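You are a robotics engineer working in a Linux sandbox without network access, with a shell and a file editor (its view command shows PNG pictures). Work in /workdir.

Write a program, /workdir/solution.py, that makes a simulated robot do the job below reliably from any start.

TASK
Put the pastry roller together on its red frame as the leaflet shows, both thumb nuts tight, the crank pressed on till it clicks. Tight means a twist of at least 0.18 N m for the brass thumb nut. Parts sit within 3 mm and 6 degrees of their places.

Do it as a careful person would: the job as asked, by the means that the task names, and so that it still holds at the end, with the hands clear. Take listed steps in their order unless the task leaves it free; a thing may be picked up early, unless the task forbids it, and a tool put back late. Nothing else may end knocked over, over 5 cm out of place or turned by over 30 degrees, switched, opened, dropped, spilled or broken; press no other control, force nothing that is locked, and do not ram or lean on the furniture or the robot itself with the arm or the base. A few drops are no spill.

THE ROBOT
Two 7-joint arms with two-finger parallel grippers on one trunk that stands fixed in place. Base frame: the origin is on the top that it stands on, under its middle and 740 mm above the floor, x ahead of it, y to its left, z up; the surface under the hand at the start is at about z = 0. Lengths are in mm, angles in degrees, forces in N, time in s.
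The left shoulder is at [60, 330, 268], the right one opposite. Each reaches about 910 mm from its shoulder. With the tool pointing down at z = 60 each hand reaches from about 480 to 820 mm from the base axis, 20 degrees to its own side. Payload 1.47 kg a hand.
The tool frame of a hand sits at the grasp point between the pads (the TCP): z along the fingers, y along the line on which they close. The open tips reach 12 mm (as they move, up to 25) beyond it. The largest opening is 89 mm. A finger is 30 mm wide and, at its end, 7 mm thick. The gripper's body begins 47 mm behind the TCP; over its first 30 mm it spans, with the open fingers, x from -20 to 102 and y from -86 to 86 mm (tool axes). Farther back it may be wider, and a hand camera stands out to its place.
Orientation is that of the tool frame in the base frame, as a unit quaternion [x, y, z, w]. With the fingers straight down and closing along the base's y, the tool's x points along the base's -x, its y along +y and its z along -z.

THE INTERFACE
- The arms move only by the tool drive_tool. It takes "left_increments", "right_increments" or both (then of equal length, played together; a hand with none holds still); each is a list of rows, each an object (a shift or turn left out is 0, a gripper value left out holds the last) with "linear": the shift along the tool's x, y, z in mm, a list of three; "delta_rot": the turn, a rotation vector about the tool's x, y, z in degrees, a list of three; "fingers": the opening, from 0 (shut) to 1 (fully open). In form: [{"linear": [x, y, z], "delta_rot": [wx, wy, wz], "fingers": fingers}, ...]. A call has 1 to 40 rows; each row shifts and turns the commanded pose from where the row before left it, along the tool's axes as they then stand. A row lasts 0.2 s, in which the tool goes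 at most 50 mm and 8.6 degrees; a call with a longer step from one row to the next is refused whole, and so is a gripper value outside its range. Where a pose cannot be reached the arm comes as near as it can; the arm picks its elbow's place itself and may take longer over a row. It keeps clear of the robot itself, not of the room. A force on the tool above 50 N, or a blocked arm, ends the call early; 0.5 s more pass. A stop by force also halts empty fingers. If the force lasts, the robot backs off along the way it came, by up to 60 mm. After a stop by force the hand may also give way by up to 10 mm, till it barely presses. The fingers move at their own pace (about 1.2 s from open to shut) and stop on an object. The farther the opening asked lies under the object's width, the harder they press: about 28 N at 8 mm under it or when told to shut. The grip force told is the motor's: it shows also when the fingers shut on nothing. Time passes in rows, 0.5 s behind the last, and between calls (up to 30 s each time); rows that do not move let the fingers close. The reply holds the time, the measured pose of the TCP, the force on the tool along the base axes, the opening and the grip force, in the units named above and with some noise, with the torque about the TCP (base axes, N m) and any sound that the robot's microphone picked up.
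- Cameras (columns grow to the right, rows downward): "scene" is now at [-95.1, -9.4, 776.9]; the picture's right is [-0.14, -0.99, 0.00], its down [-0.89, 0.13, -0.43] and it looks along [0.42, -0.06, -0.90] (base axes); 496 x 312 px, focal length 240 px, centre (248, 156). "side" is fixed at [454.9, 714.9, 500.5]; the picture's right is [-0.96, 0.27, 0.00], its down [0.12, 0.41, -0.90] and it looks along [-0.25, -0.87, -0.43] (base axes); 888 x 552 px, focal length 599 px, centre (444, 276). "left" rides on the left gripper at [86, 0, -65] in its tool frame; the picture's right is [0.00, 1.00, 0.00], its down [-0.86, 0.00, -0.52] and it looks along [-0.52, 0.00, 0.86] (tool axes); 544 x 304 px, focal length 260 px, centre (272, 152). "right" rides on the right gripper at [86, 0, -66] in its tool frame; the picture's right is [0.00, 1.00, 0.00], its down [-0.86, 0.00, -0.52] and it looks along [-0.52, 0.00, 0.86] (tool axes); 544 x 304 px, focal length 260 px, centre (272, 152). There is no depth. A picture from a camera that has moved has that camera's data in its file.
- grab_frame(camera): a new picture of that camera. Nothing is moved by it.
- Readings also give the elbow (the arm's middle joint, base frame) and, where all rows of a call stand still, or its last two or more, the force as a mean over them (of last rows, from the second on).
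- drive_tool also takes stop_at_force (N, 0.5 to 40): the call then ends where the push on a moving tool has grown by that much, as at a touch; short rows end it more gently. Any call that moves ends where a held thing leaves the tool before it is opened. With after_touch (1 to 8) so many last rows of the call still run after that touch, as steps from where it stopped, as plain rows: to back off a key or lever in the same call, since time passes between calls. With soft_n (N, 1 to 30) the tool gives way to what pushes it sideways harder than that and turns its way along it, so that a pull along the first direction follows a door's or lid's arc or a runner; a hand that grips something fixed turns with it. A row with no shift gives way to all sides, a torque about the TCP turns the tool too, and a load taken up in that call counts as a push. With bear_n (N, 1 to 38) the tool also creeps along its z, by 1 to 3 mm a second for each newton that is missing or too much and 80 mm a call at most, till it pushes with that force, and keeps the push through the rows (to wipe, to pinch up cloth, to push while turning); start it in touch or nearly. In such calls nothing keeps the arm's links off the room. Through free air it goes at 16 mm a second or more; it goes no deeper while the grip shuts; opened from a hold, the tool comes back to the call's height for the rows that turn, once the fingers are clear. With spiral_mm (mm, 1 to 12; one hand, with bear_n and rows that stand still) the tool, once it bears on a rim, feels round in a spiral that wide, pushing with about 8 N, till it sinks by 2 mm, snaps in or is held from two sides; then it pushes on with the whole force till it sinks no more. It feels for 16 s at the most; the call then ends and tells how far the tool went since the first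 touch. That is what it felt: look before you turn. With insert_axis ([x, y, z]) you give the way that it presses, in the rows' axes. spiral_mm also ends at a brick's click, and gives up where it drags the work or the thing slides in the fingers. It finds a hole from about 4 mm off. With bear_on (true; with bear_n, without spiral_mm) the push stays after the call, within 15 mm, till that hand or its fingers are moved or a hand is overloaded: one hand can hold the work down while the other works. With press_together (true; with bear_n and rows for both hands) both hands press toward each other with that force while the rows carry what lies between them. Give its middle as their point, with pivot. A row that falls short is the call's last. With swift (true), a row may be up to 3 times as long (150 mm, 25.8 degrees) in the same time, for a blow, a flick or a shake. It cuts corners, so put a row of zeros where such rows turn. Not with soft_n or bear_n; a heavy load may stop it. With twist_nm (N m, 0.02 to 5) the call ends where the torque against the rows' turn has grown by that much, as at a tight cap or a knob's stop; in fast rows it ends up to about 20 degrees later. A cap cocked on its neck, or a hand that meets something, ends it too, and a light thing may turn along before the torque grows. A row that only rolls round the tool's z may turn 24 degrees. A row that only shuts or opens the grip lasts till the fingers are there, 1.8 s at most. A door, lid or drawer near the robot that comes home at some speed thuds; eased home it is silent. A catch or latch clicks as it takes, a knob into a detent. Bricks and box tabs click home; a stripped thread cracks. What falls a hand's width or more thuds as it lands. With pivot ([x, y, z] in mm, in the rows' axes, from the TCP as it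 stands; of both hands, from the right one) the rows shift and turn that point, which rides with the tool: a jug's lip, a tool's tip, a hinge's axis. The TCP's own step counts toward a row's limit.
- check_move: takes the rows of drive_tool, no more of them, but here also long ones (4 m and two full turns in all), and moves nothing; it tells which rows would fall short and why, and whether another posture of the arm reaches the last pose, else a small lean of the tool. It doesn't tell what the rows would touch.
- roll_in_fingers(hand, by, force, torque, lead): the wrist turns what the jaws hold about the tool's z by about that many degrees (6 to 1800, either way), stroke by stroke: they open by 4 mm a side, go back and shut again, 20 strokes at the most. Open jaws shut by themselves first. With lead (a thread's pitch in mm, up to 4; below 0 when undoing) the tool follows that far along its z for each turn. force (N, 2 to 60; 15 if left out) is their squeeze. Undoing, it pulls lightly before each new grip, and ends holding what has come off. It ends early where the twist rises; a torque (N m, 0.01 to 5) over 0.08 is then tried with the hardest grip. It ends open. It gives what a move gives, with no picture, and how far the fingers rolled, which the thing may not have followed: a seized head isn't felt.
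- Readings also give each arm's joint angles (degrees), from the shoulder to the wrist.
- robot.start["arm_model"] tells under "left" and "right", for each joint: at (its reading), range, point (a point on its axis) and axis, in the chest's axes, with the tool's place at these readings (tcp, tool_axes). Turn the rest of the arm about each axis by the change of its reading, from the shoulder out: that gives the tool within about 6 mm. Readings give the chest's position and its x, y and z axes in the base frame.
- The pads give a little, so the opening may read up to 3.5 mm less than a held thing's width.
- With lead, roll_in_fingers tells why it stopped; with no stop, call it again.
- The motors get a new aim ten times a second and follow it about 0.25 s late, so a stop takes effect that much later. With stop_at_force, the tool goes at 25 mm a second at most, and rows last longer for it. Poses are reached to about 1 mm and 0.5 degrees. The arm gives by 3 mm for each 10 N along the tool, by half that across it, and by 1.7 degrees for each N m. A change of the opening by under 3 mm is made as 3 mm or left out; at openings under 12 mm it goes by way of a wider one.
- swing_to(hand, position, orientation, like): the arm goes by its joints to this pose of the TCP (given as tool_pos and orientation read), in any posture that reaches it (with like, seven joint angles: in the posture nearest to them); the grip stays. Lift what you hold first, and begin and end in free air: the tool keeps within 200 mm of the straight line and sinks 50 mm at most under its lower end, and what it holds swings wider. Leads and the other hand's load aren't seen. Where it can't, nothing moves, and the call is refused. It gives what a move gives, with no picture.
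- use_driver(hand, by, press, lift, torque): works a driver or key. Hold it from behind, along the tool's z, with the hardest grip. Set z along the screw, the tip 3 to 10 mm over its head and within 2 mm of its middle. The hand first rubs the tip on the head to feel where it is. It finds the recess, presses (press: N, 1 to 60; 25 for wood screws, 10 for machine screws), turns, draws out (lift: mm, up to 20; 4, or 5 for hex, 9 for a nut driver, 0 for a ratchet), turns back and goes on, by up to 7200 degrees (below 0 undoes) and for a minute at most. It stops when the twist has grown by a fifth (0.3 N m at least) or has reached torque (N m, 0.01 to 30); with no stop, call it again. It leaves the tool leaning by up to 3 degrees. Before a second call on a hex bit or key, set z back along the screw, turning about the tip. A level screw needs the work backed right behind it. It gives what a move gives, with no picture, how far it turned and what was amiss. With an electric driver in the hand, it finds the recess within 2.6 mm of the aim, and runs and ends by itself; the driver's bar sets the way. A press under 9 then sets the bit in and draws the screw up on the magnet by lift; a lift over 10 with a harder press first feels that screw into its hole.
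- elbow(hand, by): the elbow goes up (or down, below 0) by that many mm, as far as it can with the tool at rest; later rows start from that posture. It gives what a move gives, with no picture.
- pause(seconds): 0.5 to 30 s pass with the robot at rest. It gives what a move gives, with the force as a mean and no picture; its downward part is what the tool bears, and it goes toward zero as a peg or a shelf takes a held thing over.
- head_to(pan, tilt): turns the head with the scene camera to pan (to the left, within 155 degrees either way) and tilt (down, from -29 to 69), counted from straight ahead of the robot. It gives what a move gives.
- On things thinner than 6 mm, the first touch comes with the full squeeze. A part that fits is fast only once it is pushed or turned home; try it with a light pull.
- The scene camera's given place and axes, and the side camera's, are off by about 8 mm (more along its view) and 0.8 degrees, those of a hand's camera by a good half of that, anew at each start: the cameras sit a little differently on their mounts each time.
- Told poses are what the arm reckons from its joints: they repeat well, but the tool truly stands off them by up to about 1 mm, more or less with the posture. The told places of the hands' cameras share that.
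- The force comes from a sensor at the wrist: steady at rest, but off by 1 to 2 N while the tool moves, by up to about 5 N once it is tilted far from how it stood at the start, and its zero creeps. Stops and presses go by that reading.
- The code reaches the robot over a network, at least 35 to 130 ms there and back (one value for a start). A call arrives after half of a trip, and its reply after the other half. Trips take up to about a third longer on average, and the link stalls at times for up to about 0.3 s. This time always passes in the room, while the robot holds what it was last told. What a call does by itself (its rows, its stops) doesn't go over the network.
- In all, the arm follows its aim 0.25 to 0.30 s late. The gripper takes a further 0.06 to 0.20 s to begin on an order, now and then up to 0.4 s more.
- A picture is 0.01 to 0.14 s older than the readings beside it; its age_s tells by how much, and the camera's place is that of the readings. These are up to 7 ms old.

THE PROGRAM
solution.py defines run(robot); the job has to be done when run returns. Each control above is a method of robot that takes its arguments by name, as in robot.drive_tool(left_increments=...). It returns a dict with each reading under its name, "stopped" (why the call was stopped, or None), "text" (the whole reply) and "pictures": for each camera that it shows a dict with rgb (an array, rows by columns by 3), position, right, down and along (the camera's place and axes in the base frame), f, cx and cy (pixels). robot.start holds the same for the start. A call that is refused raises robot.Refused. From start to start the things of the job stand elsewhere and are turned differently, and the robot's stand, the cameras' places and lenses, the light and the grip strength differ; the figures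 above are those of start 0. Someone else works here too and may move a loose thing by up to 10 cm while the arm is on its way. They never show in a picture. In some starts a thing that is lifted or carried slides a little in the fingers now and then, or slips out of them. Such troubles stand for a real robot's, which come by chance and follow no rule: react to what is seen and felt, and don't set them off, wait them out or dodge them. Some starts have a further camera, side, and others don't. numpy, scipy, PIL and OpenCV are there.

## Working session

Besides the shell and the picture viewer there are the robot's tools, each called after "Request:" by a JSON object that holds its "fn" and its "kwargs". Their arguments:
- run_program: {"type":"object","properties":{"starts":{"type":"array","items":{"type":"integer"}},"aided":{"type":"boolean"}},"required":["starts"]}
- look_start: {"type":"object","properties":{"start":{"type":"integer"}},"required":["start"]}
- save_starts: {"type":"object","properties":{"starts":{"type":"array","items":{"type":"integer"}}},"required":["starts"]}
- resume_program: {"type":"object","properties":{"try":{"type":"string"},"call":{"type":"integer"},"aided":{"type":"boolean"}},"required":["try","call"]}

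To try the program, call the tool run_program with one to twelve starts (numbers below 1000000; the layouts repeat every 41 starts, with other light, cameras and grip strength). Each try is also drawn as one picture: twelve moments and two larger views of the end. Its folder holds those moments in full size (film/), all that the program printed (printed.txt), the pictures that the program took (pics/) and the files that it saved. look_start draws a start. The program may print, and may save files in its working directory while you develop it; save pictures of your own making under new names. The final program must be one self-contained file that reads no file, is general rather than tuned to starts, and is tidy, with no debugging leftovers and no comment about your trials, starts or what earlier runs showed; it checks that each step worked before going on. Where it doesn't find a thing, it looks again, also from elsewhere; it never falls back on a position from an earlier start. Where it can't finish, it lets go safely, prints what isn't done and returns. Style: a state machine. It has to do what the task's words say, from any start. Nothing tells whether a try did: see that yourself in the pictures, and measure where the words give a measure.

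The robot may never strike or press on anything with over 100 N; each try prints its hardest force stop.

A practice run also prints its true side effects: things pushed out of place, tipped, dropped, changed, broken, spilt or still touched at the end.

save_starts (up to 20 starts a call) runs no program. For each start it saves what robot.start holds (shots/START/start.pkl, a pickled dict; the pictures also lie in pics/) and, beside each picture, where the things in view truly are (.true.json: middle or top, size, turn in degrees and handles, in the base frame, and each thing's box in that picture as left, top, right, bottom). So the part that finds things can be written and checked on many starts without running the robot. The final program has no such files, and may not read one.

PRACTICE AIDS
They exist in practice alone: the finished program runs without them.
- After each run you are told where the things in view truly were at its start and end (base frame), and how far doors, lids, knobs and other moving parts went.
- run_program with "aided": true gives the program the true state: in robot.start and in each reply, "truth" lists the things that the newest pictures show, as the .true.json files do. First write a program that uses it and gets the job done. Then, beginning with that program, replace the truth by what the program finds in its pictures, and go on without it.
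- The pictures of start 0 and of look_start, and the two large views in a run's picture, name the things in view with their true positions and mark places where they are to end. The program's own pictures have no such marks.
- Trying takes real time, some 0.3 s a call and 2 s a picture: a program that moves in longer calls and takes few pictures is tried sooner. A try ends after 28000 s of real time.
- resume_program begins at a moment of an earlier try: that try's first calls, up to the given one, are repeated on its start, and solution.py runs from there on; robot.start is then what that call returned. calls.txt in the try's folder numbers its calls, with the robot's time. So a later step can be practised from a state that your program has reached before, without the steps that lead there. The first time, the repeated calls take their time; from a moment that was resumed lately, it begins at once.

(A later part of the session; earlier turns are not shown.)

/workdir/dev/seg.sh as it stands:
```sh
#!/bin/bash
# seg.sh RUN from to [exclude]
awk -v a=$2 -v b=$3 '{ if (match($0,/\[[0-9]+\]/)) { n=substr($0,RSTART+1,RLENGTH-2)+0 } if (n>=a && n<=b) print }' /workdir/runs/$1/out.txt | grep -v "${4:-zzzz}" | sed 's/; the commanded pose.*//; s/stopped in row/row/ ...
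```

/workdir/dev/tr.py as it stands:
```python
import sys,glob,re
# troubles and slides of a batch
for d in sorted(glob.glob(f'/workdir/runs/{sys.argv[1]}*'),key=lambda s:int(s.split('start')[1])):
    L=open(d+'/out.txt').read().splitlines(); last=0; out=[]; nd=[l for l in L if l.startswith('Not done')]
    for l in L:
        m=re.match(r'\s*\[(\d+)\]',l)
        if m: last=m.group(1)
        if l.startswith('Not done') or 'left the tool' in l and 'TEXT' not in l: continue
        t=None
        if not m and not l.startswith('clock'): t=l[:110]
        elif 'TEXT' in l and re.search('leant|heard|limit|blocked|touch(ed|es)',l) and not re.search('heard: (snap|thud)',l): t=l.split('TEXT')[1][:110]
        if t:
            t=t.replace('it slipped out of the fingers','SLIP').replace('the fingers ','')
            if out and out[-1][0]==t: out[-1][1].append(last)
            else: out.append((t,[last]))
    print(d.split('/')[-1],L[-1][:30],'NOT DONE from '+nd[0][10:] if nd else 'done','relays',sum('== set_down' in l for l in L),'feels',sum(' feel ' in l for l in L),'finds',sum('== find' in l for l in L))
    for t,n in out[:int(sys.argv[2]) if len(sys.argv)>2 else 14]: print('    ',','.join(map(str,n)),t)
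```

Request:
{"fn": "run_program", "kwargs": {"starts": [150,118,45,41,43,44,46,48,50,52,53,55], "aided": true}}

```text
start 150: the program ran to its end; ended at 1227 s after 592 calls; force stops 0; side effects: none; picture: runs/039_start150/film.png
truly, at the start (base frame, mm): bearing block middle [406.0, -258.0, 15.0], turned -161.0 degrees; bearing block middle [239.0, -151.0, 15.0], turned 146.0 degrees; roller spacer middle [212.0, -329.0, 5.0], turned 118.0 degrees; bearing block middle [448.0, -127.0, 15.0], turned -101.0 degrees; bearing block middle [192.0, -257.0, 15.0], turned 135.0 degrees; roller spacer middle [164.0, -93.0, 5.0], turned 34.0 degrees; wooden drive roller middle [364.0, -405.0, 18.0], turned -95.0 degrees; white top roller middle [353.0, -482.0, 18.0], turned -94.0 degrees; roller bridge middle [594.0, 33.0, 12.0], turned -158.0 degrees; feed chute middle [174.0, -476.0, 9.0], turned -121.0 degrees; brass thumb nut middle [333.0, 92.0, 9.0], turned 31.0 degrees; brass thumb nut middle [388.0, -108.0, 9.0], turned -8.0 degrees; roller crank middle [492.0, -578.0, 10.0], turned -18.0 degrees; green stamp shell middle [440.0, 170.0, 17.0], turned -100.0 degrees; pastry roller leaflet middle [613.0, -255.0, 133.0], turned -93.0 degrees; yellow stamp shell middle [360.0, 170.0, 17.0], turned -90.0 degrees
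truly, at the end (base frame, mm): bearing block middle [341.0, -330.0, 109.0], turned -90.0 degrees; bearing block middle [339.0, -330.0, 70.0], turned 90.0 degrees; roller spacer middle [340.0, -330.0, 89.0], turned 90.0 degrees; bearing block middle [339.0, -190.0, 70.0], turned -90.0 degrees; bearing block middle [341.0, -190.0, 109.0], turned 90.0 degrees; roller spacer middle [340.0, -190.0, 89.0], turned 91.0 degrees; wooden drive roller middle [340.0, -268.0, 79.0], turned -180.0 degrees; white top roller middle [341.0, -260.0, 118.0], turned 0.0 degrees; roller bridge middle [340.0, -260.0, 136.0], turned -90.0 degrees; feed chute middle [284.0, -261.0, 102.0], turned -90.0 degrees; brass thumb nut middle [360.0, -330.0, 157.0], turned 107.0 degrees; brass thumb nut middle [320.0, -190.0, 157.0], turned -120.0 degrees; roller crank middle [338.0, -376.0, 54.0], turned 180.0 degrees; pink tiffin tier middle [325.0, -760.0, 15.0], turned 0.0 degrees; green stamp plunger middle [280.0, 510.0, 34.0], turned -78.0 degrees; orange stamp plunger middle [360.0, 510.0, 34.0], turned -70.0 degrees
[590] t=1224 == withdraw (crank)
  [591] travel right [ 300. -700.  330.] 207
clock 1227.4 real 2456 cpu 112

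start 118: the program ran to its end; ended at 1218 s after 620 calls; force stops 0; side effects: none; picture: runs/039_start118/film.png
truly, at the start (base frame, mm): bearing block middle [161.0, -215.0, 15.0], turned 116.0 degrees; bearing block middle [240.0, 155.0, 15.0], turned 27.0 degrees; roller spacer middle [71.0, 110.0, 5.0], turned -114.0 degrees; bearing block middle [213.0, 57.0, 15.0], turned -14.0 degrees; bearing block middle [302.0, 205.0, 15.0], turned 38.0 degrees; roller spacer middle [138.0, 20.0, 5.0], turned 109.0 degrees; wooden drive roller middle [310.0, -252.0, 18.0], turned -93.0 degrees; white top roller middle [319.0, -342.0, 18.0], turned -80.0 degrees; roller bridge middle [500.0, 174.0, 12.0], turned 149.0 degrees; feed chute middle [37.0, -191.0, 9.0], turned -2.0 degrees; brass thumb nut middle [185.0, 131.0, 9.0], turned -124.0 degrees; brass thumb nut middle [300.0, 28.0, 9.0], turned 168.0 degrees; roller crank middle [353.0, -444.0, 10.0], turned -12.0 degrees; pastry roller leaflet middle [549.0, -121.0, 133.0], turned -90.0 degrees; pink tiffin tier middle [275.0, -610.0, 15.0], turned 0.0 degrees
truly, at the end (base frame, mm): bearing block middle [291.0, -40.0, 109.0], turned -90.0 degrees; bearing block middle [291.0, -180.0, 109.0], turned -90.0 degrees; roller spacer middle [291.0, -180.0, 89.0], turned -90.0 degrees; bearing block middle [290.0, -39.0, 70.0], turned -90.0 degrees; bearing block middle [289.0, -180.0, 70.0], turned 90.0 degrees; roller spacer middle [290.0, -39.0, 89.0], turned 90.0 degrees; wooden drive roller middle [290.0, -118.0, 79.0], turned 180.0 degrees; white top roller middle [290.0, -110.0, 118.0], turned 0.0 degrees; roller bridge middle [289.0, -110.0, 136.0], turned 90.0 degrees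; feed chute middle [235.0, -111.0, 102.0], turned 90.0 degrees; brass thumb nut middle [270.0, -40.0, 157.0], turned 104.0 degrees; brass thumb nut middle [310.0, -180.0, 157.0], turned -99.0 degrees; roller crank middle [288.0, -226.0, 54.0], turned 180.0 degrees; stamp spring middle [340.0, 562.0, 11.0], turned -90.0 degrees; stamp spring middle [340.0, 490.0, 11.0], turned -90.0 degrees; blue tiffin lid middle [275.0, -738.0, 14.0], turned 0.0 degrees
[617] t=1211 == withdraw (crank)
  [618] travel right [ 300. -700.  330.] 207
clock 1217.9 real 2449 cpu 130

start 45: the program ran to its end; ended at 1044 s after 481 calls; force stops 0; side effects: none; picture: runs/039_start45/film.png
truly, at the start (base frame, mm): bearing block middle [172.0, -44.0, 15.0], turned -2.0 degrees; bearing block middle [194.0, -128.0, 15.0], turned -112.0 degrees; roller spacer middle [457.0, 123.0, 5.0], turned 55.0 degrees; bearing block middle [440.0, 28.0, 15.0], turned -137.0 degrees; bearing block middle [163.0, 43.0, 15.0], turned -143.0 degrees; roller spacer middle [469.0, -59.0, 5.0], turned 49.0 degrees; wooden drive roller middle [346.0, -194.0, 18.0], turned -87.0 degrees; white top roller middle [400.0, -283.0, 18.0], turned -86.0 degrees; roller bridge middle [141.0, 193.0, 12.0], turned -107.0 degrees; feed chute middle [228.0, -330.0, 9.0], turned 20.0 degrees; brass thumb nut middle [280.0, 180.0, 9.0], turned -97.0 degrees; brass thumb nut middle [259.0, 274.0, 9.0], turned -45.0 degrees; roller crank middle [455.0, -373.0, 10.0], turned 14.0 degrees; pastry roller leaflet middle [623.0, -39.0, 133.0], turned -91.0 degrees; pink tiffin tier middle [325.0, -560.0, 15.0], turned 0.0 degrees
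truly, at the end (base frame, mm): bearing block middle [340.0, 10.0, 109.0], turned -90.0 degrees; bearing block middle [340.0, -130.0, 109.0], turned -90.0 degrees; roller spacer middle [340.0, -130.0, 89.0], turned -90.0 degrees; bearing block middle [340.0, 10.0, 70.0], turned -90.0 degrees; bearing block middle [339.0, -130.0, 70.0], turned 90.0 degrees; roller spacer middle [340.0, 10.0, 89.0], turned -90.0 degrees; wooden drive roller middle [340.0, -68.0, 79.0], turned 180.0 degrees; white top roller middle [341.0, -60.0, 118.0], turned 0.0 degrees; roller bridge middle [340.0, -60.0, 136.0], turned -90.0 degrees; feed chute middle [283.0, -60.0, 102.0], turned 90.0 degrees; brass thumb nut middle [320.0, 10.0, 157.0], turned 131.0 degrees; brass thumb nut middle [360.0, -130.0, 157.0], turned 72.0 degrees; roller crank middle [338.0, -176.0, 54.0], turned 180.0 degrees; blue tiffin lid middle [325.0, -688.0, 14.0], turned 0.0 degrees; stamp spring middle [390.0, 612.0, 11.0], turned -90.0 degrees; stamp spring middle [390.0, 540.0, 11.0], turned -90.0 degrees
[478] t=1039 == withdraw (crank)
  [479] travel right [ 300. -700.  330.] 207
clock 1044.3 real 2238 cpu 87

start 41: the program ran to its end; ended at 1084 s after 522 calls; force stops 0; side effects: none; picture: runs/039_start41/film.png
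truly, at the start (base frame, mm): bearing block middle [266.0, 285.0, 15.0], turned 63.0 degrees; bearing block middle [434.0, 80.0, 15.0], turned -17.0 degrees; roller spacer middle [401.0, -126.0, 5.0], turned 155.0 degrees; bearing block middle [150.0, -175.0, 15.0], turned 127.0 degrees; bearing block middle [165.0, 166.0, 15.0], turned 44.0 degrees; roller spacer middle [146.0, -51.0, 5.0], turned -49.0 degrees; wooden drive roller middle [320.0, -207.0, 18.0], turned -79.0 degrees; white top roller middle [362.0, -294.0, 18.0], turned -82.0 degrees; roller bridge middle [314.0, 134.0, 12.0], turned -176.0 degrees; feed chute middle [161.0, -287.0, 9.0], turned -87.0 degrees; brass thumb nut middle [94.0, 30.0, 9.0], turned -5.0 degrees; brass thumb nut middle [394.0, 12.0, 9.0], turned 163.0 degrees; roller crank middle [370.0, -380.0, 10.0], turned 15.0 degrees; pink tiffin tier middle [275.0, -560.0, 15.0], turned 0.0 degrees; blue tiffin lid middle [275.0, -688.0, 14.0], turned 0.0 degrees; pastry roller leaflet middle [568.0, -67.0, 133.0], turned -90.0 degrees
truly, at the end (base frame, mm): bearing block middle [291.0, -130.0, 70.0], turned -90.0 degrees; bearing block middle [290.0, 10.0, 70.0], turned 89.0 degrees; roller spacer middle [290.0, 10.0, 89.0], turned -90.0 degrees; bearing block middle [289.0, -130.0, 109.0], turned -90.0 degrees; bearing block middle [289.0, 10.0, 109.0], turned -90.0 degrees; roller spacer middle [290.0, -130.0, 89.0], turned -90.0 degrees; wooden drive roller middle [290.0, -68.0, 79.0], turned -180.0 degrees; white top roller middle [289.0, -60.0, 118.0], turned 0.0 degrees; roller bridge middle [290.0, -60.0, 136.0], turned 90.0 degrees; feed chute middle [235.0, -60.0, 102.0], turned 90.0 degrees; brass thumb nut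 middle [310.0, -130.0, 157.0], turned -55.0 degrees; brass thumb nut middle [270.0, 10.0, 157.0], turned 154.0 degrees; roller crank middle [289.0, -176.0, 54.0], turned -180.0 degrees; stamp spring middle [340.0, 540.0, 11.0], turned -90.0 degrees; blue tiffin lid middle [275.0, -688.0, 14.0], turned 0.0 degrees; orange stamp button middle [400.0, 540.0, 10.0], turned -90.0 degrees
[519] t=1077 == withdraw (crank)
  [520] travel right [ 300. -700.  330.] 207
clock 1083.8 real 2365 cpu 101

start 43: the program ran to its end; ended at 1080 s after 523 calls; force stops 0; side effects: none; picture: runs/039_start43/film.png
truly, at the start (base frame, mm): bearing block middle [154.0, -195.0, 15.0], turned -41.0 degrees; bearing block middle [160.0, -102.0, 15.0], turned -127.0 degrees; roller spacer middle [466.0, -312.0, 5.0], turned 62.0 degrees; bearing block middle [205.0, -423.0, 15.0], turned -19.0 degrees; bearing block middle [181.0, 69.0, 15.0], turned -90.0 degrees; roller spacer middle [294.0, -84.0, 5.0], turned -16.0 degrees; wooden drive roller middle [361.0, -410.0, 18.0], turned -95.0 degrees; white top roller middle [358.0, -485.0, 18.0], turned -93.0 degrees; roller bridge middle [406.0, -71.0, 12.0], turned 139.0 degrees; feed chute middle [154.0, -530.0, 9.0], turned -99.0 degrees; brass thumb nut middle [159.0, -260.0, 9.0], turned -121.0 degrees; brass thumb nut middle [543.0, 75.0, 9.0], turned -157.0 degrees; roller crank middle [415.0, -575.0, 10.0], turned -15.0 degrees; yellow stamp shell middle [360.0, 170.0, 17.0], turned -90.0 degrees; green stamp shell middle [440.0, 170.0, 17.0], turned -100.0 degrees; pastry roller leaflet middle [622.0, -263.0, 133.0], turned -91.0 degrees
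truly, at the end (base frame, mm): bearing block middle [340.0, -189.0, 109.0], turned 90.0 degrees; bearing block middle [339.0, -330.0, 70.0], turned 90.0 degrees; roller spacer middle [340.0, -331.0, 89.0], turned -90.0 degrees; bearing block middle [341.0, -330.0, 109.0], turned 90.0 degrees; bearing block middle [339.0, -190.0, 70.0], turned 90.0 degrees; roller spacer middle [340.0, -189.0, 89.0], turned -90.0 degrees; wooden drive roller middle [340.0, -268.0, 80.0], turned -180.0 degrees; white top roller middle [341.0, -260.0, 118.0], turned 0.0 degrees; roller bridge middle [340.0, -260.0, 136.0], turned 90.0 degrees; feed chute middle [284.0, -261.0, 102.0], turned 90.0 degrees; brass thumb nut middle [360.0, -330.0, 157.0], turned -153.0 degrees; brass thumb nut middle [320.0, -190.0, 157.0], turned 48.0 degrees; roller crank middle [339.0, -376.0, 54.0], turned 180.0 degrees; pink tiffin tier middle [325.0, -760.0, 15.0], turned 0.0 degrees; stamp spring middle [390.0, 412.0, 11.0], turned -90.0 degrees; stamp spring middle [390.0, 340.0, 11.0], turned -90.0 degrees
[521] t=1076 == withdraw (crank)
  [522] travel right [ 300. -700.  330.] 207
clock 1079.9 real 2264 cpu 91

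start 44: the program ran to its end; ended at 993 s after 487 calls; force stops 0; side effects: none; picture: runs/039_start44/film.png
truly, at the start (base frame, mm): bearing block middle [249.0, -206.0, 15.0], turned 116.0 degrees; bearing block middle [352.0, -115.0, 15.0], turned 89.0 degrees; roller spacer middle [188.0, -415.0, 5.0], turned 85.0 degrees; bearing block middle [219.0, -43.0, 15.0], turned 63.0 degrees; bearing block middle [433.0, -294.0, 15.0], turned -115.0 degrees; roller spacer middle [138.0, -249.0, 5.0], turned -178.0 degrees; wooden drive roller middle [335.0, -510.0, 18.0], turned -79.0 degrees; white top roller middle [407.0, -596.0, 18.0], turned -96.0 degrees; roller bridge middle [466.0, -176.0, 12.0], turned -90.0 degrees; feed chute middle [97.0, -622.0, 9.0], turned 54.0 degrees; brass thumb nut middle [561.0, -96.0, 9.0], turned 106.0 degrees; brass thumb nut middle [289.0, -148.0, 9.0], turned 26.0 degrees; roller crank middle [335.0, -693.0, 10.0], turned 2.0 degrees; yellow stamp shell middle [360.0, 70.0, 17.0], turned -90.0 degrees; green stamp shell middle [440.0, 70.0, 17.0], turned -100.0 degrees; orange stamp shell middle [280.0, 70.0, 17.0], turned -82.0 degrees
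truly, at the end (base frame, mm): bearing block middle [340.0, -430.0, 109.0], turned 90.0 degrees; bearing block middle [340.0, -290.0, 70.0], turned 90.0 degrees; roller spacer middle [340.0, -430.0, 89.0], turned 90.0 degrees; bearing block middle [340.0, -430.0, 70.0], turned 90.0 degrees; bearing block middle [340.0, -290.0, 109.0], turned -90.0 degrees; roller spacer middle [340.0, -290.0, 89.0], turned 90.0 degrees; wooden drive roller middle [341.0, -368.0, 80.0], turned 180.0 degrees; white top roller middle [341.0, -361.0, 118.0], turned 180.0 degrees; roller bridge middle [340.0, -360.0, 136.0], turned 90.0 degrees; feed chute middle [284.0, -359.0, 102.0], turned 90.0 degrees; brass thumb nut middle [320.0, -290.0, 157.0], turned 79.0 degrees; brass thumb nut middle [360.0, -430.0, 157.0], turned 52.0 degrees; roller crank middle [340.0, -477.0, 54.0], turned 180.0 degrees; green stamp plunger middle [280.0, 410.0, 34.0], turned -78.0 degrees; stamp spring middle [390.0, 240.0, 11.0], turned -90.0 degrees; orange stamp plunger middle [360.0, 410.0, 34.0], turned -70.0 degrees
[485] t=990 == withdraw (crank)
  [486] travel right [ 300. -700.  330.] 207
clock 993.2 real 2163 cpu 70

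start 46: the program ran to its end; ended at 1420 s after 694 calls; force stops 0; side effects: none; picture: runs/039_start46/film.png
truly, at the start (base frame, mm): bearing block middle [173.0, -123.0, 15.0], turned 128.0 degrees; bearing block middle [207.0, 154.0, 15.0], turned -69.0 degrees; roller spacer middle [174.0, 65.0, 5.0], turned -120.0 degrees; bearing block middle [433.0, -113.0, 15.0], turned 160.0 degrees; bearing block middle [379.0, 147.0, 15.0], turned -58.0 degrees; roller spacer middle [386.0, 71.0, 5.0], turned 2.0 degrees; wooden drive roller middle [374.0, -266.0, 18.0], turned -85.0 degrees; white top roller middle [354.0, -338.0, 18.0], turned -81.0 degrees; roller bridge middle [484.0, 151.0, 12.0], turned -91.0 degrees; feed chute middle [519.0, -500.0, 9.0], turned -75.0 degrees; brass thumb nut middle [416.0, -27.0, 9.0], turned -163.0 degrees; roller crank middle [323.0, -423.0, 10.0], turned 3.0 degrees; pastry roller leaflet middle [618.0, -161.0, 133.0], turned -89.0 degrees
truly, at the end (base frame, mm): bearing block middle [341.0, -180.0, 109.0], turned 90.0 degrees; bearing block middle [340.0, -40.0, 109.0], turned -90.0 degrees; roller spacer middle [340.0, -40.0, 89.0], turned 90.0 degrees; bearing block middle [340.0, -40.0, 70.0], turned 90.0 degrees; bearing block middle [340.0, -180.0, 70.0], turned 90.0 degrees; roller spacer middle [340.0, -180.0, 89.0], turned -90.0 degrees; wooden drive roller middle [341.0, -118.0, 79.0], turned -180.0 degrees; white top roller middle [341.0, -110.0, 118.0], turned -180.0 degrees; roller bridge middle [340.0, -110.0, 136.0], turned 90.0 degrees; feed chute middle [284.0, -110.0, 102.0], turned 90.0 degrees; brass thumb nut middle [360.0, -180.0, 157.0], turned -67.0 degrees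; brass thumb nut middle [320.0, -40.0, 157.0], turned 116.0 degrees; roller crank middle [339.0, -226.0, 54.0], turned 180.0 degrees; blue tiffin lid middle [325.0, -738.0, 14.0], turned 0.0 degrees; pink tiffin tier middle [325.0, -610.0, 15.0], turned 0.0 degrees; stamp spring middle [390.0, 490.0, 11.0], turned -90.0 degrees
[691] t=1414 == withdraw (crank)
  [692] travel right [ 300. -700.  330.] 207
clock 1419.6 real 2704 cpu 148

start 48: the program ran to its end; ended at 1441 s after 725 calls; force stops 0; side effects: none; picture: runs/039_start48/film.png
truly, at the start (base frame, mm): bearing block middle [308.0, 179.0, 15.0], turned -6.0 degrees; bearing block middle [153.0, 188.0, 15.0], turned -179.0 degrees; roller spacer middle [433.0, -147.0, 5.0], turned 161.0 degrees; bearing block middle [213.0, -82.0, 15.0], turned -178.0 degrees; bearing block middle [417.0, -39.0, 15.0], turned 40.0 degrees; roller spacer middle [544.0, 197.0, 5.0], turned 173.0 degrees; wooden drive roller middle [392.0, -234.0, 18.0], turned -96.0 degrees; white top roller middle [399.0, -302.0, 18.0], turned -86.0 degrees; roller bridge middle [463.0, 150.0, 12.0], turned 92.0 degrees; feed chute middle [119.0, -170.0, 9.0], turned -79.0 degrees; brass thumb nut middle [335.0, 72.0, 9.0], turned -174.0 degrees; brass thumb nut middle [421.0, 19.0, 9.0], turned -114.0 degrees; roller crank middle [491.0, -388.0, 10.0], turned -18.0 degrees; pastry roller leaflet middle [624.0, -74.0, 133.0], turned -91.0 degrees
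truly, at the end (base frame, mm): bearing block middle [341.0, -130.0, 70.0], turned -90.0 degrees; bearing block middle [340.0, -130.0, 109.0], turned -90.0 degrees; roller spacer middle [340.0, -130.0, 89.0], turned -90.0 degrees; bearing block middle [341.0, 10.0, 109.0], turned 90.0 degrees; bearing block middle [341.0, 10.0, 70.0], turned 90.0 degrees; roller spacer middle [341.0, 10.0, 89.0], turned 90.0 degrees; wooden drive roller middle [340.0, -68.0, 79.0], turned 180.0 degrees; white top roller middle [341.0, -60.0, 118.0], turned 0.0 degrees; roller bridge middle [340.0, -60.0, 136.0], turned 90.0 degrees; feed chute middle [284.0, -60.0, 102.0], turned -90.0 degrees; brass thumb nut middle [320.0, 10.0, 157.0], turned -23.0 degrees; brass thumb nut middle [360.0, -130.0, 157.0], turned -136.0 degrees; roller crank middle [338.0, -176.0, 54.0], turned 180.0 degrees; blue tiffin lid middle [325.0, -688.0, 14.0], turned 0.0 degrees; green stamp plunger middle [280.0, 710.0, 34.0], turned -78.0 degrees; orange stamp plunger middle [360.0, 710.0, 34.0], turned -70.0 degrees
[722] t=1436 == withdraw (crank)
  [723] travel right [ 300. -700.  330.] 207
clock 1441.2 real 2780 cpu 139

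start 50: the program ran to its end; ended at 1170 s after 554 calls; force stops 0; side effects: none; picture: runs/039_start50/film.png
truly, at the start (base frame, mm): bearing block middle [127.0, -35.0, 15.0], turned 2.0 degrees; bearing block middle [372.0, 76.0, 15.0], turned 76.0 degrees; roller spacer middle [447.0, -83.0, 5.0], turned 124.0 degrees; bearing block middle [298.0, 100.0, 15.0], turned -180.0 degrees; bearing block middle [210.0, 83.0, 15.0], turned 39.0 degrees; roller spacer middle [428.0, 26.0, 5.0], turned 173.0 degrees; wooden drive roller middle [332.0, -204.0, 18.0], turned -77.0 degrees; white top roller middle [390.0, -305.0, 18.0], turned -94.0 degrees; roller bridge middle [385.0, 279.0, 12.0], turned 173.0 degrees; feed chute middle [122.0, -190.0, 9.0], turned -35.0 degrees; brass thumb nut middle [180.0, 168.0, 9.0], turned 167.0 degrees; brass thumb nut middle [166.0, 220.0, 9.0], turned -98.0 degrees; roller crank middle [335.0, -389.0, 10.0], turned 10.0 degrees; pastry roller leaflet middle [605.0, -102.0, 133.0], turned -86.0 degrees; pink tiffin tier middle [325.0, -560.0, 15.0], turned 0.0 degrees
truly, at the end (base frame, mm): bearing block middle [340.0, 10.0, 109.0], turned 90.0 degrees; bearing block middle [339.0, -130.0, 109.0], turned -90.0 degrees; roller spacer middle [340.0, 10.0, 89.0], turned 90.0 degrees; bearing block middle [340.0, -130.0, 70.0], turned 90.0 degrees; bearing block middle [340.0, 10.0, 70.0], turned 90.0 degrees; roller spacer middle [340.0, -130.0, 89.0], turned 90.0 degrees; wooden drive roller middle [341.0, -68.0, 79.0], turned 180.0 degrees; white top roller middle [340.0, -60.0, 118.0], turned 0.0 degrees; roller bridge middle [340.0, -60.0, 136.0], turned 90.0 degrees; feed chute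 middle [285.0, -60.0, 102.0], turned -90.0 degrees; brass thumb nut middle [320.0, 10.0, 157.0], turned 48.0 degrees; brass thumb nut middle [360.0, -130.0, 157.0], turned 12.0 degrees; roller crank middle [339.0, -176.0, 54.0], turned 180.0 degrees; blue tiffin lid middle [325.0, -688.0, 14.0], turned 0.0 degrees; orange stamp plunger middle [360.0, 710.0, 34.0], turned -70.0 degrees; green stamp button middle [450.0, 612.0, 10.0], turned -90.0 degrees
[551] t=1164 == withdraw (crank)
  [552] travel right [ 300. -700.  330.] 207
clock 1170.0 real 2432 cpu 91

start 52: the program ran to its end; ended at 1064 s after 512 calls; force stops 0; side effects: none; picture: runs/039_start52/film.png
truly, at the start (base frame, mm): bearing block middle [210.0, -385.0, 15.0], turned 129.0 degrees; bearing block middle [394.0, -85.0, 15.0], turned -148.0 degrees; roller spacer middle [311.0, -129.0, 5.0], turned -77.0 degrees; bearing block middle [60.0, -148.0, 15.0], turned 20.0 degrees; bearing block middle [480.0, -144.0, 15.0], turned 166.0 degrees; roller spacer middle [457.0, -322.0, 5.0], turned -50.0 degrees; wooden drive roller middle [386.0, -415.0, 18.0], turned -99.0 degrees; white top roller middle [416.0, -485.0, 18.0], turned -92.0 degrees; roller bridge middle [483.0, 65.0, 12.0], turned -15.0 degrees; feed chute middle [189.0, -494.0, 9.0], turned -3.0 degrees; brass thumb nut middle [130.0, 49.0, 9.0], turned 46.0 degrees; brass thumb nut middle [246.0, -102.0, 9.0], turned 126.0 degrees; roller crank middle [387.0, -560.0, 10.0], turned 11.0 degrees; green tiffin tier middle [145.0, -760.0, 15.0], turned 0.0 degrees; yellow stamp shell middle [360.0, 170.0, 17.0], turned -90.0 degrees; green stamp shell middle [440.0, 170.0, 17.0], turned -100.0 degrees
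truly, at the end (base frame, mm): bearing block middle [340.0, -190.0, 109.0], turned -90.0 degrees; bearing block middle [340.0, -330.0, 70.0], turned -90.0 degrees; roller spacer middle [340.0, -330.0, 89.0], turned 90.0 degrees; bearing block middle [340.0, -330.0, 109.0], turned 90.0 degrees; bearing block middle [340.0, -190.0, 70.0], turned 90.0 degrees; roller spacer middle [340.0, -190.0, 89.0], turned -90.0 degrees; wooden drive roller middle [341.0, -267.0, 79.0], turned -180.0 degrees; white top roller middle [340.0, -261.0, 118.0], turned 0.0 degrees; roller bridge middle [340.0, -260.0, 136.0], turned -90.0 degrees; feed chute middle [284.0, -261.0, 102.0], turned 89.0 degrees; brass thumb nut middle [360.0, -330.0, 157.0], turned -90.0 degrees; brass thumb nut middle [320.0, -190.0, 157.0], turned 20.0 degrees; roller crank middle [339.0, -376.0, 54.0], turned -180.0 degrees; pink tiffin tier middle [325.0, -760.0, 15.0], turned 0.0 degrees; stamp spring middle [390.0, 412.0, 11.0], turned -90.0 degrees; green stamp plunger middle [280.0, 510.0, 34.0], turned -78.0 degrees
[510] t=1060 == withdraw (crank)
  [511] travel right [ 300. -700.  330.] 207
clock 1063.5 real 2294 cpu 84

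start 53: the program ran to its end; ended at 1249 s after 626 calls; force stops 0; side effects: none; picture: runs/039_start53/film.png
truly, at the start (base frame, mm): bearing block middle [454.0, -163.0, 15.0], turned 76.0 degrees; bearing block middle [232.0, 96.0, 15.0], turned 118.0 degrees; roller spacer middle [534.0, 271.0, 5.0], turned -20.0 degrees; bearing block middle [220.0, 220.0, 15.0], turned -6.0 degrees; bearing block middle [367.0, 300.0, 15.0], turned -38.0 degrees; roller spacer middle [308.0, 108.0, 5.0], turned 42.0 degrees; wooden drive roller middle [385.0, -240.0, 18.0], turned -88.0 degrees; white top roller middle [336.0, -300.0, 18.0], turned -90.0 degrees; roller bridge middle [441.0, 149.0, 12.0], turned -92.0 degrees; feed chute middle [177.0, -210.0, 9.0], turned -80.0 degrees; brass thumb nut middle [135.0, 134.0, 9.0], turned -177.0 degrees; brass thumb nut middle [271.0, 217.0, 9.0], turned -82.0 degrees; roller crank middle [461.0, -373.0, 10.0], turned 17.0 degrees; pastry roller leaflet middle [600.0, -42.0, 133.0], turned -90.0 degrees; pink tiffin tier middle [325.0, -560.0, 15.0], turned 0.0 degrees
truly, at the end (base frame, mm): bearing block middle [341.0, 10.0, 109.0], turned -90.0 degrees; bearing block middle [341.0, 10.0, 70.0], turned 90.0 degrees; roller spacer middle [340.0, -130.0, 89.0], turned 90.0 degrees; bearing block middle [341.0, -130.0, 109.0], turned 90.0 degrees; bearing block middle [340.0, -130.0, 70.0], turned -90.0 degrees; roller spacer middle [341.0, 10.0, 89.0], turned -90.0 degrees; wooden drive roller middle [340.0, -68.0, 79.0], turned 180.0 degrees; white top roller middle [341.0, -60.0, 118.0], turned 0.0 degrees; roller bridge middle [340.0, -60.0, 136.0], turned -90.0 degrees; feed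 chute middle [284.0, -60.0, 102.0], turned -90.0 degrees; brass thumb nut middle [360.0, -130.0, 157.0], turned -49.0 degrees; brass thumb nut middle [320.0, 10.0, 157.0], turned -103.0 degrees; roller crank middle [338.0, -176.0, 54.0], turned 180.0 degrees; blue tiffin lid middle [325.0, -688.0, 14.0], turned 0.0 degrees; stamp spring middle [390.0, 612.0, 11.0], turned -90.0 degrees; stamp spring middle [390.0, 540.0, 11.0], turned -90.0 degrees
[623] t=1242 == withdraw (crank)
  [624] travel right [ 300. -700.  330.] 207
clock 1248.7 real 2518 cpu 92

start 55: the program ran to its end; ended at 1306 s after 657 calls; force stops 0; side effects: none; picture: runs/039_start55/film.png
truly, at the start (base frame, mm): bearing block middle [395.0, -27.0, 15.0], turned 55.0 degrees; bearing block middle [150.0, 211.0, 15.0], turned 87.0 degrees; roller spacer middle [450.0, 229.0, 5.0], turned 7.0 degrees; bearing block middle [429.0, 301.0, 15.0], turned 32.0 degrees; bearing block middle [74.0, 151.0, 15.0], turned 52.0 degrees; roller spacer middle [414.0, 361.0, 5.0], turned 71.0 degrees; wooden drive roller middle [304.0, -163.0, 18.0], turned -93.0 degrees; white top roller middle [359.0, -255.0, 18.0], turned -97.0 degrees; roller bridge middle [336.0, 197.0, 12.0], turned -73.0 degrees; feed chute middle [109.0, -54.0, 9.0], turned -96.0 degrees; brass thumb nut middle [153.0, 79.0, 9.0], turned 77.0 degrees; brass thumb nut middle [379.0, 44.0, 9.0], turned -161.0 degrees; roller crank middle [201.0, -316.0, 10.0], turned -8.0 degrees; pastry roller leaflet middle [560.0, -35.0, 133.0], turned -89.0 degrees
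truly, at the end (base frame, mm): bearing block middle [290.0, 61.0, 70.0], turned -90.0 degrees; bearing block middle [290.0, -80.0, 109.0], turned 90.0 degrees; roller spacer middle [290.0, 60.0, 89.0], turned 91.0 degrees; bearing block middle [291.0, -80.0, 70.0], turned -90.0 degrees; bearing block middle [290.0, 61.0, 109.0], turned 90.0 degrees; roller spacer middle [290.0, -80.0, 89.0], turned -91.0 degrees; wooden drive roller middle [290.0, -17.0, 79.0], turned -180.0 degrees; white top roller middle [290.0, -9.0, 118.0], turned 0.0 degrees; roller bridge middle [290.0, -10.0, 136.0], turned -90.0 degrees; feed chute middle [234.0, -10.0, 102.0], turned -90.0 degrees; brass thumb nut middle [270.0, 60.0, 157.0], turned -95.0 degrees; brass thumb nut middle [310.0, -80.0, 157.0], turned 49.0 degrees; roller crank middle [288.0, -126.0, 54.0], turned -180.0 degrees; orange stamp button middle [400.0, 590.0, 10.0], turned -90.0 degrees; blue tiffin lid middle [275.0, -638.0, 14.0], turned 0.0 degrees; tiffin carrier leaflet middle [519.0, -770.0, 133.0], turned -90.0 degrees
[654] t=1300 == withdraw (crank)
  [655] travel right [ 300. -700.  330.] 207
clock 1305.9 real 2635 cpu 119
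```

```bash
cd /workdir; python3 dev/tr.py 039; grep "^ " /tmp/sim2.txt; tail -1 /tmp/sim2.txt; for r in runs/039_*; do echo $r $(grep -c "torque asked for" $r/out.txt) $(grep -c "heard.*snap" $r/out.txt) $(grep "heard" $r/out.txt | grep -v snap | sed 's/.*TEXT//' | tr '\n' ' ') "|" $(grep -c "== shove" $r/out.txt); done
```

```text
039_start41 clock 1083.8 real 2365 cpu 101 done relays 3 feels 1 finds 0
039_start43 clock 1079.9 real 2264 cpu 91 done relays 3 feels 3 finds 0
039_start44 clock 993.2 real 2163 cpu 70 done relays 2 feels 4 finds 0
039_start45 clock 1044.3 real 2238 cpu 87 done relays 1 feels 2 finds 0
039_start46 clock 1419.6 real 2704 cpu 148 done relays 2 feels 4 finds 11
039_start48 clock 1441.2 real 2780 cpu 139 done relays 6 feels 3 finds 5
     396,438 left thumb nut: SLIP
     577 crank: SLIP
039_start50 clock 1170.0 real 2432 cpu 91 done relays 4 feels 2 finds 0
039_start52 clock 1063.5 real 2294 cpu 84 done relays 3 feels 2 finds 0
039_start53 clock 1248.7 real 2518 cpu 92 done relays 5 feels 1 finds 1
     222 upper left bearing block: SLIP
039_start55 clock 1305.9 real 2635 cpu 119 done relays 6 feels 2 finds 3
     245 upper left bearing block: SLIP
     265 upper left bearing block: the right arm: a pose is out of reach
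     308,325 upper right bearing block: met something on the way down
039_start118 clock 1217.9 real 2449 cpu 130 done relays 4 feels 2 finds 2
     219 upper left bearing block: SLIP
     429 left thumb nut: SLIP
039_start150 clock 1227.4 real 2456 cpu 112 done relays 5 feels 3 finds 1
    ok   10 chute [  46. -206.] 57 Sr16 aside[ 5. 30.] find Dl20 LETDOWN
    ok   11 upper right bearing block [ -22. -156.] 107 Sr15 find Sr16 Dr2 LETDOWN
    ok   15 chute [  17. -174.] 104 Sr15 find Sr17 Dr0 LETDOWN
    ok   23 left spacer [447. -68.] 65 shove spa[ 0. 75.]c26 shove thu[ 0. 45.]c2 Sr17 Dr1
    ok   27 upper left bearing block [ 201. -314.] 63 shove bea[23. 39.]c21 shove bea[ -0. -45.]c22 Sr21 Dr1
32 [340. -60.] 70s  | bea Sl12 Dl1
runs/039_start118 2 1 heard: thud | 0
runs/039_start150 2 1 | 1
runs/039_start41 2 1 | 0
runs/039_start43 2 1 | 0
runs/039_start44 2 1 | 0
runs/039_start45 2 1 | 0
runs/039_start46 2 1 | 5
runs/039_start48 2 1 heard: thud heard: thud | 1
runs/039_start50 2 1 | 0
runs/039_start52 2 1 | 0
runs/039_start53 2 1 | 0
runs/039_start55 2 1 heard: thud | 0
```

```bash
cd /workdir; grep -n "== shove\|== find\|try .* 0 \[" runs/039_start46/out.txt | cut -c1-170; dev/seg.sh 039_start46 330 560 "review\|load\|aim\|sink\|confirm" 150 | head -150
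```

```text
144:[157] t=269 == find (left spacer)
320:[359] t=555 == find (left thumb nut)
327:  [366] try left thumb nut False left 1.9 [212.5 -60.   10. ] [ 0. -0. -1.] 0 [ -0. -45.   0.]
329:[368] t=572 == shove (left thumb nut)
331:[372] t=582 == find (left thumb nut)
342:[386] t=605 == find (left thumb nut)
347:  [394] try left thumb nut False left 1.96 [ 215. -100.   10.] [ 0.  0. -1.] 0 [ 11.65 -43.47   0.  ]
349:[396] t=623 == shove (left thumb nut)
351:[400] t=633 == find (left thumb nut)
361:[413] t=654 == find (left thumb nut)
366:  [420] try left thumb nut False left 3.68 [ 222.5 -145.    10. ] [ 0.  0. -1.] 0 [-11.65  43.47   0.  ]
369:[424] t=680 == shove (left thumb nut)
371:[428] t=690 == find (left thumb nut)
376:  [435] try left thumb nut False left 2.02 [ 210. -105.   10.] [ 0. -0. -1.] 0 [11.65 43.47  0.  ]
378:[439] t=714 == shove (left thumb nut)
380:[443] t=724 == find (left thumb nut)
390:[455] t=741 == find (left thumb nut)
401:  [477] try left thumb nut False left 2.64 [222.5 -62.5  10. ] [ 0. -0. -1.] 0 [-11.65 -43.47   0.  ]
403:[479] t=785 == shove (left thumb nut)
405:[483] t=795 == find (left thumb nut)
415:[495] t=812 == find (left thumb nut)
 [331] at grasp [ 0.34 -0.34 0.62] [ 0. -0.1 0.4]
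[331] t=517 == grasp (bridge)
 [334] gripped 21.9 [-0.5 0.4 1.7] [-0.89 -0.34 0.04 0. -0. 0.72] [0.65 0.58 0.49]
 [334] aside [0. 0. 0.]
[337] t=522 == offer (bridge)
 [338] travel left [ 340.4 -109.96 243.36] 130
 [341] TEXT left hand out of reach, approached as far as the arm can: row 1
 [345] target [-0.51 -1.61 0.15 0. 0. 0.11] [0.74 0.17]
[347] t=537 == lower (bridge)
 [350] TEXT row 6 (left hand): touch
[352] t=546 == withdraw_from_part (bridge)
[354] t=549 == inspect (bridge)
 [355] on frame 0.52 [-0.6 -1.13 0.52 -0.01 -0.27 -0.46] [0.83 0.86 0.71 0.96 0.93]
[355] t=549 == choose (left thumb nut)
 [355] try left thumb nut True left 1.05 [210.49 -61.76 8.65] [ 0. -0. -1.] 43.6 
 [356] travel left [210.49 -61.76 136.76] 225
[357] t=554 == approach (left thumb nut)
[359] t=555 == choose (left thumb nut)
[359] t=555 == find (left thumb nut)
 [360] travel left [209.78 -77.68 216. ] 137
 [363] travel left [194.08 -61.98 216. ] 216
 [366] sighting thumb nut [210.56 -61.85 8.48] [-0. 0. 1.] 0.74 0
 [366] sighting thumb nut [411.79 320.9 11.55] [-0.78 -0. 0.63] 0.37 0
 [366] sighting thumb nut [352.59 294.84 12.58] [-1. -0. -0.] 0.32 0
 [366] stray gold [212.5 -60. 10. ] 12
 [366] try left thumb nut False left 1.9 [212.5 -60. 10. ] [ 0. -0. -1.] 0 [ -0. -45. 0.]
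 [367] travel left [212.5 -36. 131.52] 216
[368] t=572 == shove (left thumb nut)
[372] t=582 == choose (left thumb nut)
[372] t=582 == find (left thumb nut)
 [373] travel left [228.2 -82.5 216. ] 130
 [378] travel left [196.8 -82.5 216. ] 216
 [382] sighting thumb nut [ 211.45 -106.29 8.51] [-0. -0. 1.] 0.73 0
 [382] sighting thumb nut [459.67 300.33 12.53] [-1. -0. 0.] 0.29 0
[382] t=597 == choose (left thumb nut)
 [382] try left thumb nut True left 1.48 [ 211.45 -106.29 8.65] [ 0. 0. -1.] 43.6 
 [383] travel left [ 211.45 -106.29 136.76] 216
[384] t=604 == approach (left thumb nut)
[386] t=605 == choose (left thumb nut)
[386] t=605 == find (left thumb nut)
 [387] travel left [ 210.7 -123.22 216. ] 137
 [391] travel left [ 195. -107.52 216. ] 216
 [394] sighting thumb nut [ 211.71 -106.57 8.54] [-0. 0. 1.] 0.71 0
 [394] stray gold [ 215. -100. 10.] 9
 [394] try left thumb nut False left 1.96 [ 215. -100. 10.] [ 0. 0. -1.] 0 [ 11.65 -43.47 0. ]
 [395] travel left [208.79 -76.82 131.52] 216
[396] t=623 == shove (left thumb nut)
[400] t=633 == choose (left thumb nut)
[400] t=633 == find (left thumb nut)
 [401] travel left [ 205.12 -121.73 216. ] 130
 [404] travel left [ 236.52 -121.73 216. ] 216
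 [408] sighting thumb nut [ 222.48 -145.64 8.48] [ 0. -0. 1.] 0.75 0
[408] t=643 == choose (left thumb nut)
 [408] try left thumb nut True left 2.13 [ 222.48 -145.64 8.65] [ 0. 0. -1.] 43.6 
 [409] travel left [ 222.48 -145.64 136.76] 216
[411] t=653 == approach (left thumb nut)
[413] t=654 == choose (left thumb nut)
[413] t=654 == find (left thumb nut)
 [414] travel left [ 222.28 -162.27 216. ] 137
 [417] travel left [ 237.98 -146.57 216. ] 216
 [420] sighting thumb nut [ 222.68 -145.5 8.53] [ 0. -0. 1.] 0.82 0
 [420] stray gold [ 222.5 -145. 10. ] 18
 [420] try left thumb nut False left 3.68 [ 222.5 -145. 10. ] [ 0. 0. -1.] 0 [-11.65 43.47 0. ]
 [421] travel left [ 228.71 -168.18 140.52] 216
 [424] TEXT left hand out of reach, approached as far as the arm can: row 1
[424] t=680 == shove (left thumb nut)
[428] t=690 == choose (left thumb nut)
[428] t=690 == find (left thumb nut)
 [429] travel left [ 216.68 -138.97 216. ] 130
 [432] travel left [ 232.38 -123.27 216. ] 216
 [435] sighting thumb nut [ 211.48 -105.97 8.5 ] [-0. -0. 1.] 0.77 0
 [435] stray gold [ 210. -105. 10.] 21
 [435] try left thumb nut False left 2.02 [ 210. -105. 10.] [ 0. -0. -1.] 0 [11.65 43.47 0. ]
 [436] travel left [ 202.75 -132.05 131.52] 216
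[439] t=714 == shove (left thumb nut)
[443] t=724 == choose (left thumb nut)
[443] t=724 == find (left thumb nut)
 [444] travel left [215.82 -98.97 216. ] 130
 [448] travel left [200.12 -83.27 216. ] 216
 [451] sighting thumb nut [222.87 -63.87 8.55] [-0. 0. 1.] 0.8 0
[451] t=733 == choose (left thumb nut)
 [451] try left thumb nut True left 1.25 [222.87 -63.87 8.65] [-0. 0. -1.] 43.6 
 [452] travel left [222.87 -63.87 136.76] 216
[453] t=740 == approach (left thumb nut)
[455] t=741 == choose (left thumb nut)
[455] t=741 == find (left thumb nut)
 [456] travel left [237.78 -64.4 216. ] 137
 [461] travel left [206.38 -64.4 216. ] 216
 [465] sighting thumb nut [223.35 -62.76 8.52] [-0. 0. 1.] 0.67 0
 [465] sighting thumb nut [458.6 299.55 12.55] [-1. -0. 0.] 0.27 0
 [466] travel left [ 186.94 -110.53 216. ] 216
 [471] check: left hand would fall short: row 16, 17, 18, 19, 20, 21, 22, 23, 24 (row 16: the arm would meet the other arm; short by 1.0 mm and 8.0 de
 [472] check: left hand would fall short: row 16, 17, 18, 19, 20, 21, 22, 23, 24 (row 16: the arm would meet the other arm; short by 1.0 mm and 8.0 de
 [473] travel left [ 155.54 -110.53 216. ] 216
 [477] sighting thumb nut [223.47 -62.33 8.51] [-0. -0. 1.] 0.75 0
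 [477] stray gold [222.5 -62.5 10. ] 15
 [477] try left thumb nut False left 2.64 [222.5 -62.5 10. ] [ 0. -0. -1.] 0 [-11.65 -43.47 0. ]
 [478] travel left [228.71 -39.32 140.52] 213
[479] t=785 == shove (left thumb nut)
[483] t=795 == choose (left thumb nut)
[483] t=795 == find (left thumb nut)
 [484] travel left [216.68 -99.93 216. ] 130
 [488] travel left [200.98 -84.23 216. ] 216
 [491] sighting thumb nut [ 213.72 -102.02 8.58] [0. 0. 1.] 0.67 0
[491] t=805 == choose (left thumb nut)
 [491] try left thumb nut True left 1.41 [ 213.72 -102.02 8.65] [-0. 0. -1.] 43.6 
 [492] travel left [ 213.72 -102.02 136.76] 216
[493] t=811 == approach (left thumb nut)
[495] t=812 == choose (left thumb nut)
[495] t=812 == find (left thumb nut)
 [496] travel left [ 196.51 -102.46 216. ] 137
 [499] travel left [ 212.21 -118.16 216. ] 216
 [502] sighting thumb nut [ 213.47 -101.91 8.56] [-0. -0. 1.] 0.68 0
 [503] travel left [ 186.94 -110.53 216. ] 216
 [507] check: left hand would fall short: row 16, 17, 18, 19, 20, 21, 22, 23, 24 (row 16: the arm would meet the other arm; short by 1.0 mm and 8.0 de
 [508] check: left hand would fall short: row 16, 17, 18, 19, 20, 21, 22, 23, 24 (row 16: the arm would meet the other arm; short by 1.0 mm and 8.0 de
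 [509] travel left [ 155.54 -110.53 216. ] 216
 [513] sighting thumb nut [ 213.2 -100.54 8.53] [-0. -0. 1.] 0.69 0
[513] t=833 == choose (left thumb nut)
 [513] try left thumb nut True left 1.39 [ 213.2 -100.54 8.65] [-0. 0. -1.] 43.6 
 [514] travel left [ 213.2 -100.54 136.76] 216
[515] t=839 == approach (left thumb nut)
 [520] at grasp [ 0.62 -0.64 0.26] [-0.2 -0.1 0.2]
[520] t=845 == grasp (left thumb nut)
 [523] gripped 25.2 [-0.1 0.1 0.1] [ 0.54 -1.03 0. 0. 0. -0. ] [0.83 0.8 0.59]
 [523] aside [0. 0. 0.]
[526] t=850 == offer (left thumb nut)
 [527] travel left [320.23 -38.93 238.4 ] 130
 [531] target [-1.9 -1.26 0.26 -0. 0. 0.05] [0.79 0.29]
[533] t=858 == screw (left thumb nut)
 [534] TEXT row 5 (left hand): touch
 [535] TEXT the left tool went since the first touch: [-0.2, -0.3, -0.1]
 [535] TEXT row 8 (left hand): it sank and bears again, or is held from two sides
 [535] feel 6.95 [-0.1 0.4 -4.8] row 8 (left hand): it sank and bears again, or is held from two sides
 [536] TEXT row 4 (left hand): touch
[539] t=875 == tighten (left thumb nut)
 [540] TEXT fingers rolled: 750.0
 [540] TEXT strokes: 5
 [540] rolled [319.3 -39.9 184. ] [ 0.2 -0.3 -0.4] [ 0.06 0.01 -0.02] [ 38.1 -0.1 17.1 124.6 -0.4 56.2 -154.5]
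 [541] TEXT fingers rolled: 750.0
 [541] TEXT strokes: 6
 [541] rolled [319.8 -40.1 181.4] [ 0.1 -0.1 -0.1] [ 0.03 -0.02 -0.01] [ 30.4 0.4 24.8 124.3 -0.8 56.2 -4.8]
 [542] TEXT fingers rolled: 710.0
 [542] TEXT strokes: 7
 [542] TEXT stopped: the twist at the wrist rose to the torque asked for
 [542] rolled [320.1 -40.4 177.8] [-0.1 0.1 0.3] [ 0. -0.04 -0.02] [ 28.5 1.3 26.9 123.9 -1.8 56.5 -26.8]
[542] t=1046 == withdraw_from_part (left thumb nut)
[544] t=1049 == inspect (left thumb nut)
 [545] on frame -1.0 [-0.07 -0.06 -1. 0.29 -0.12 -0. ] [0.85 0.85 0.85 1. 0.9 ]
[545] t=1049 == choose (right thumb nut)
```

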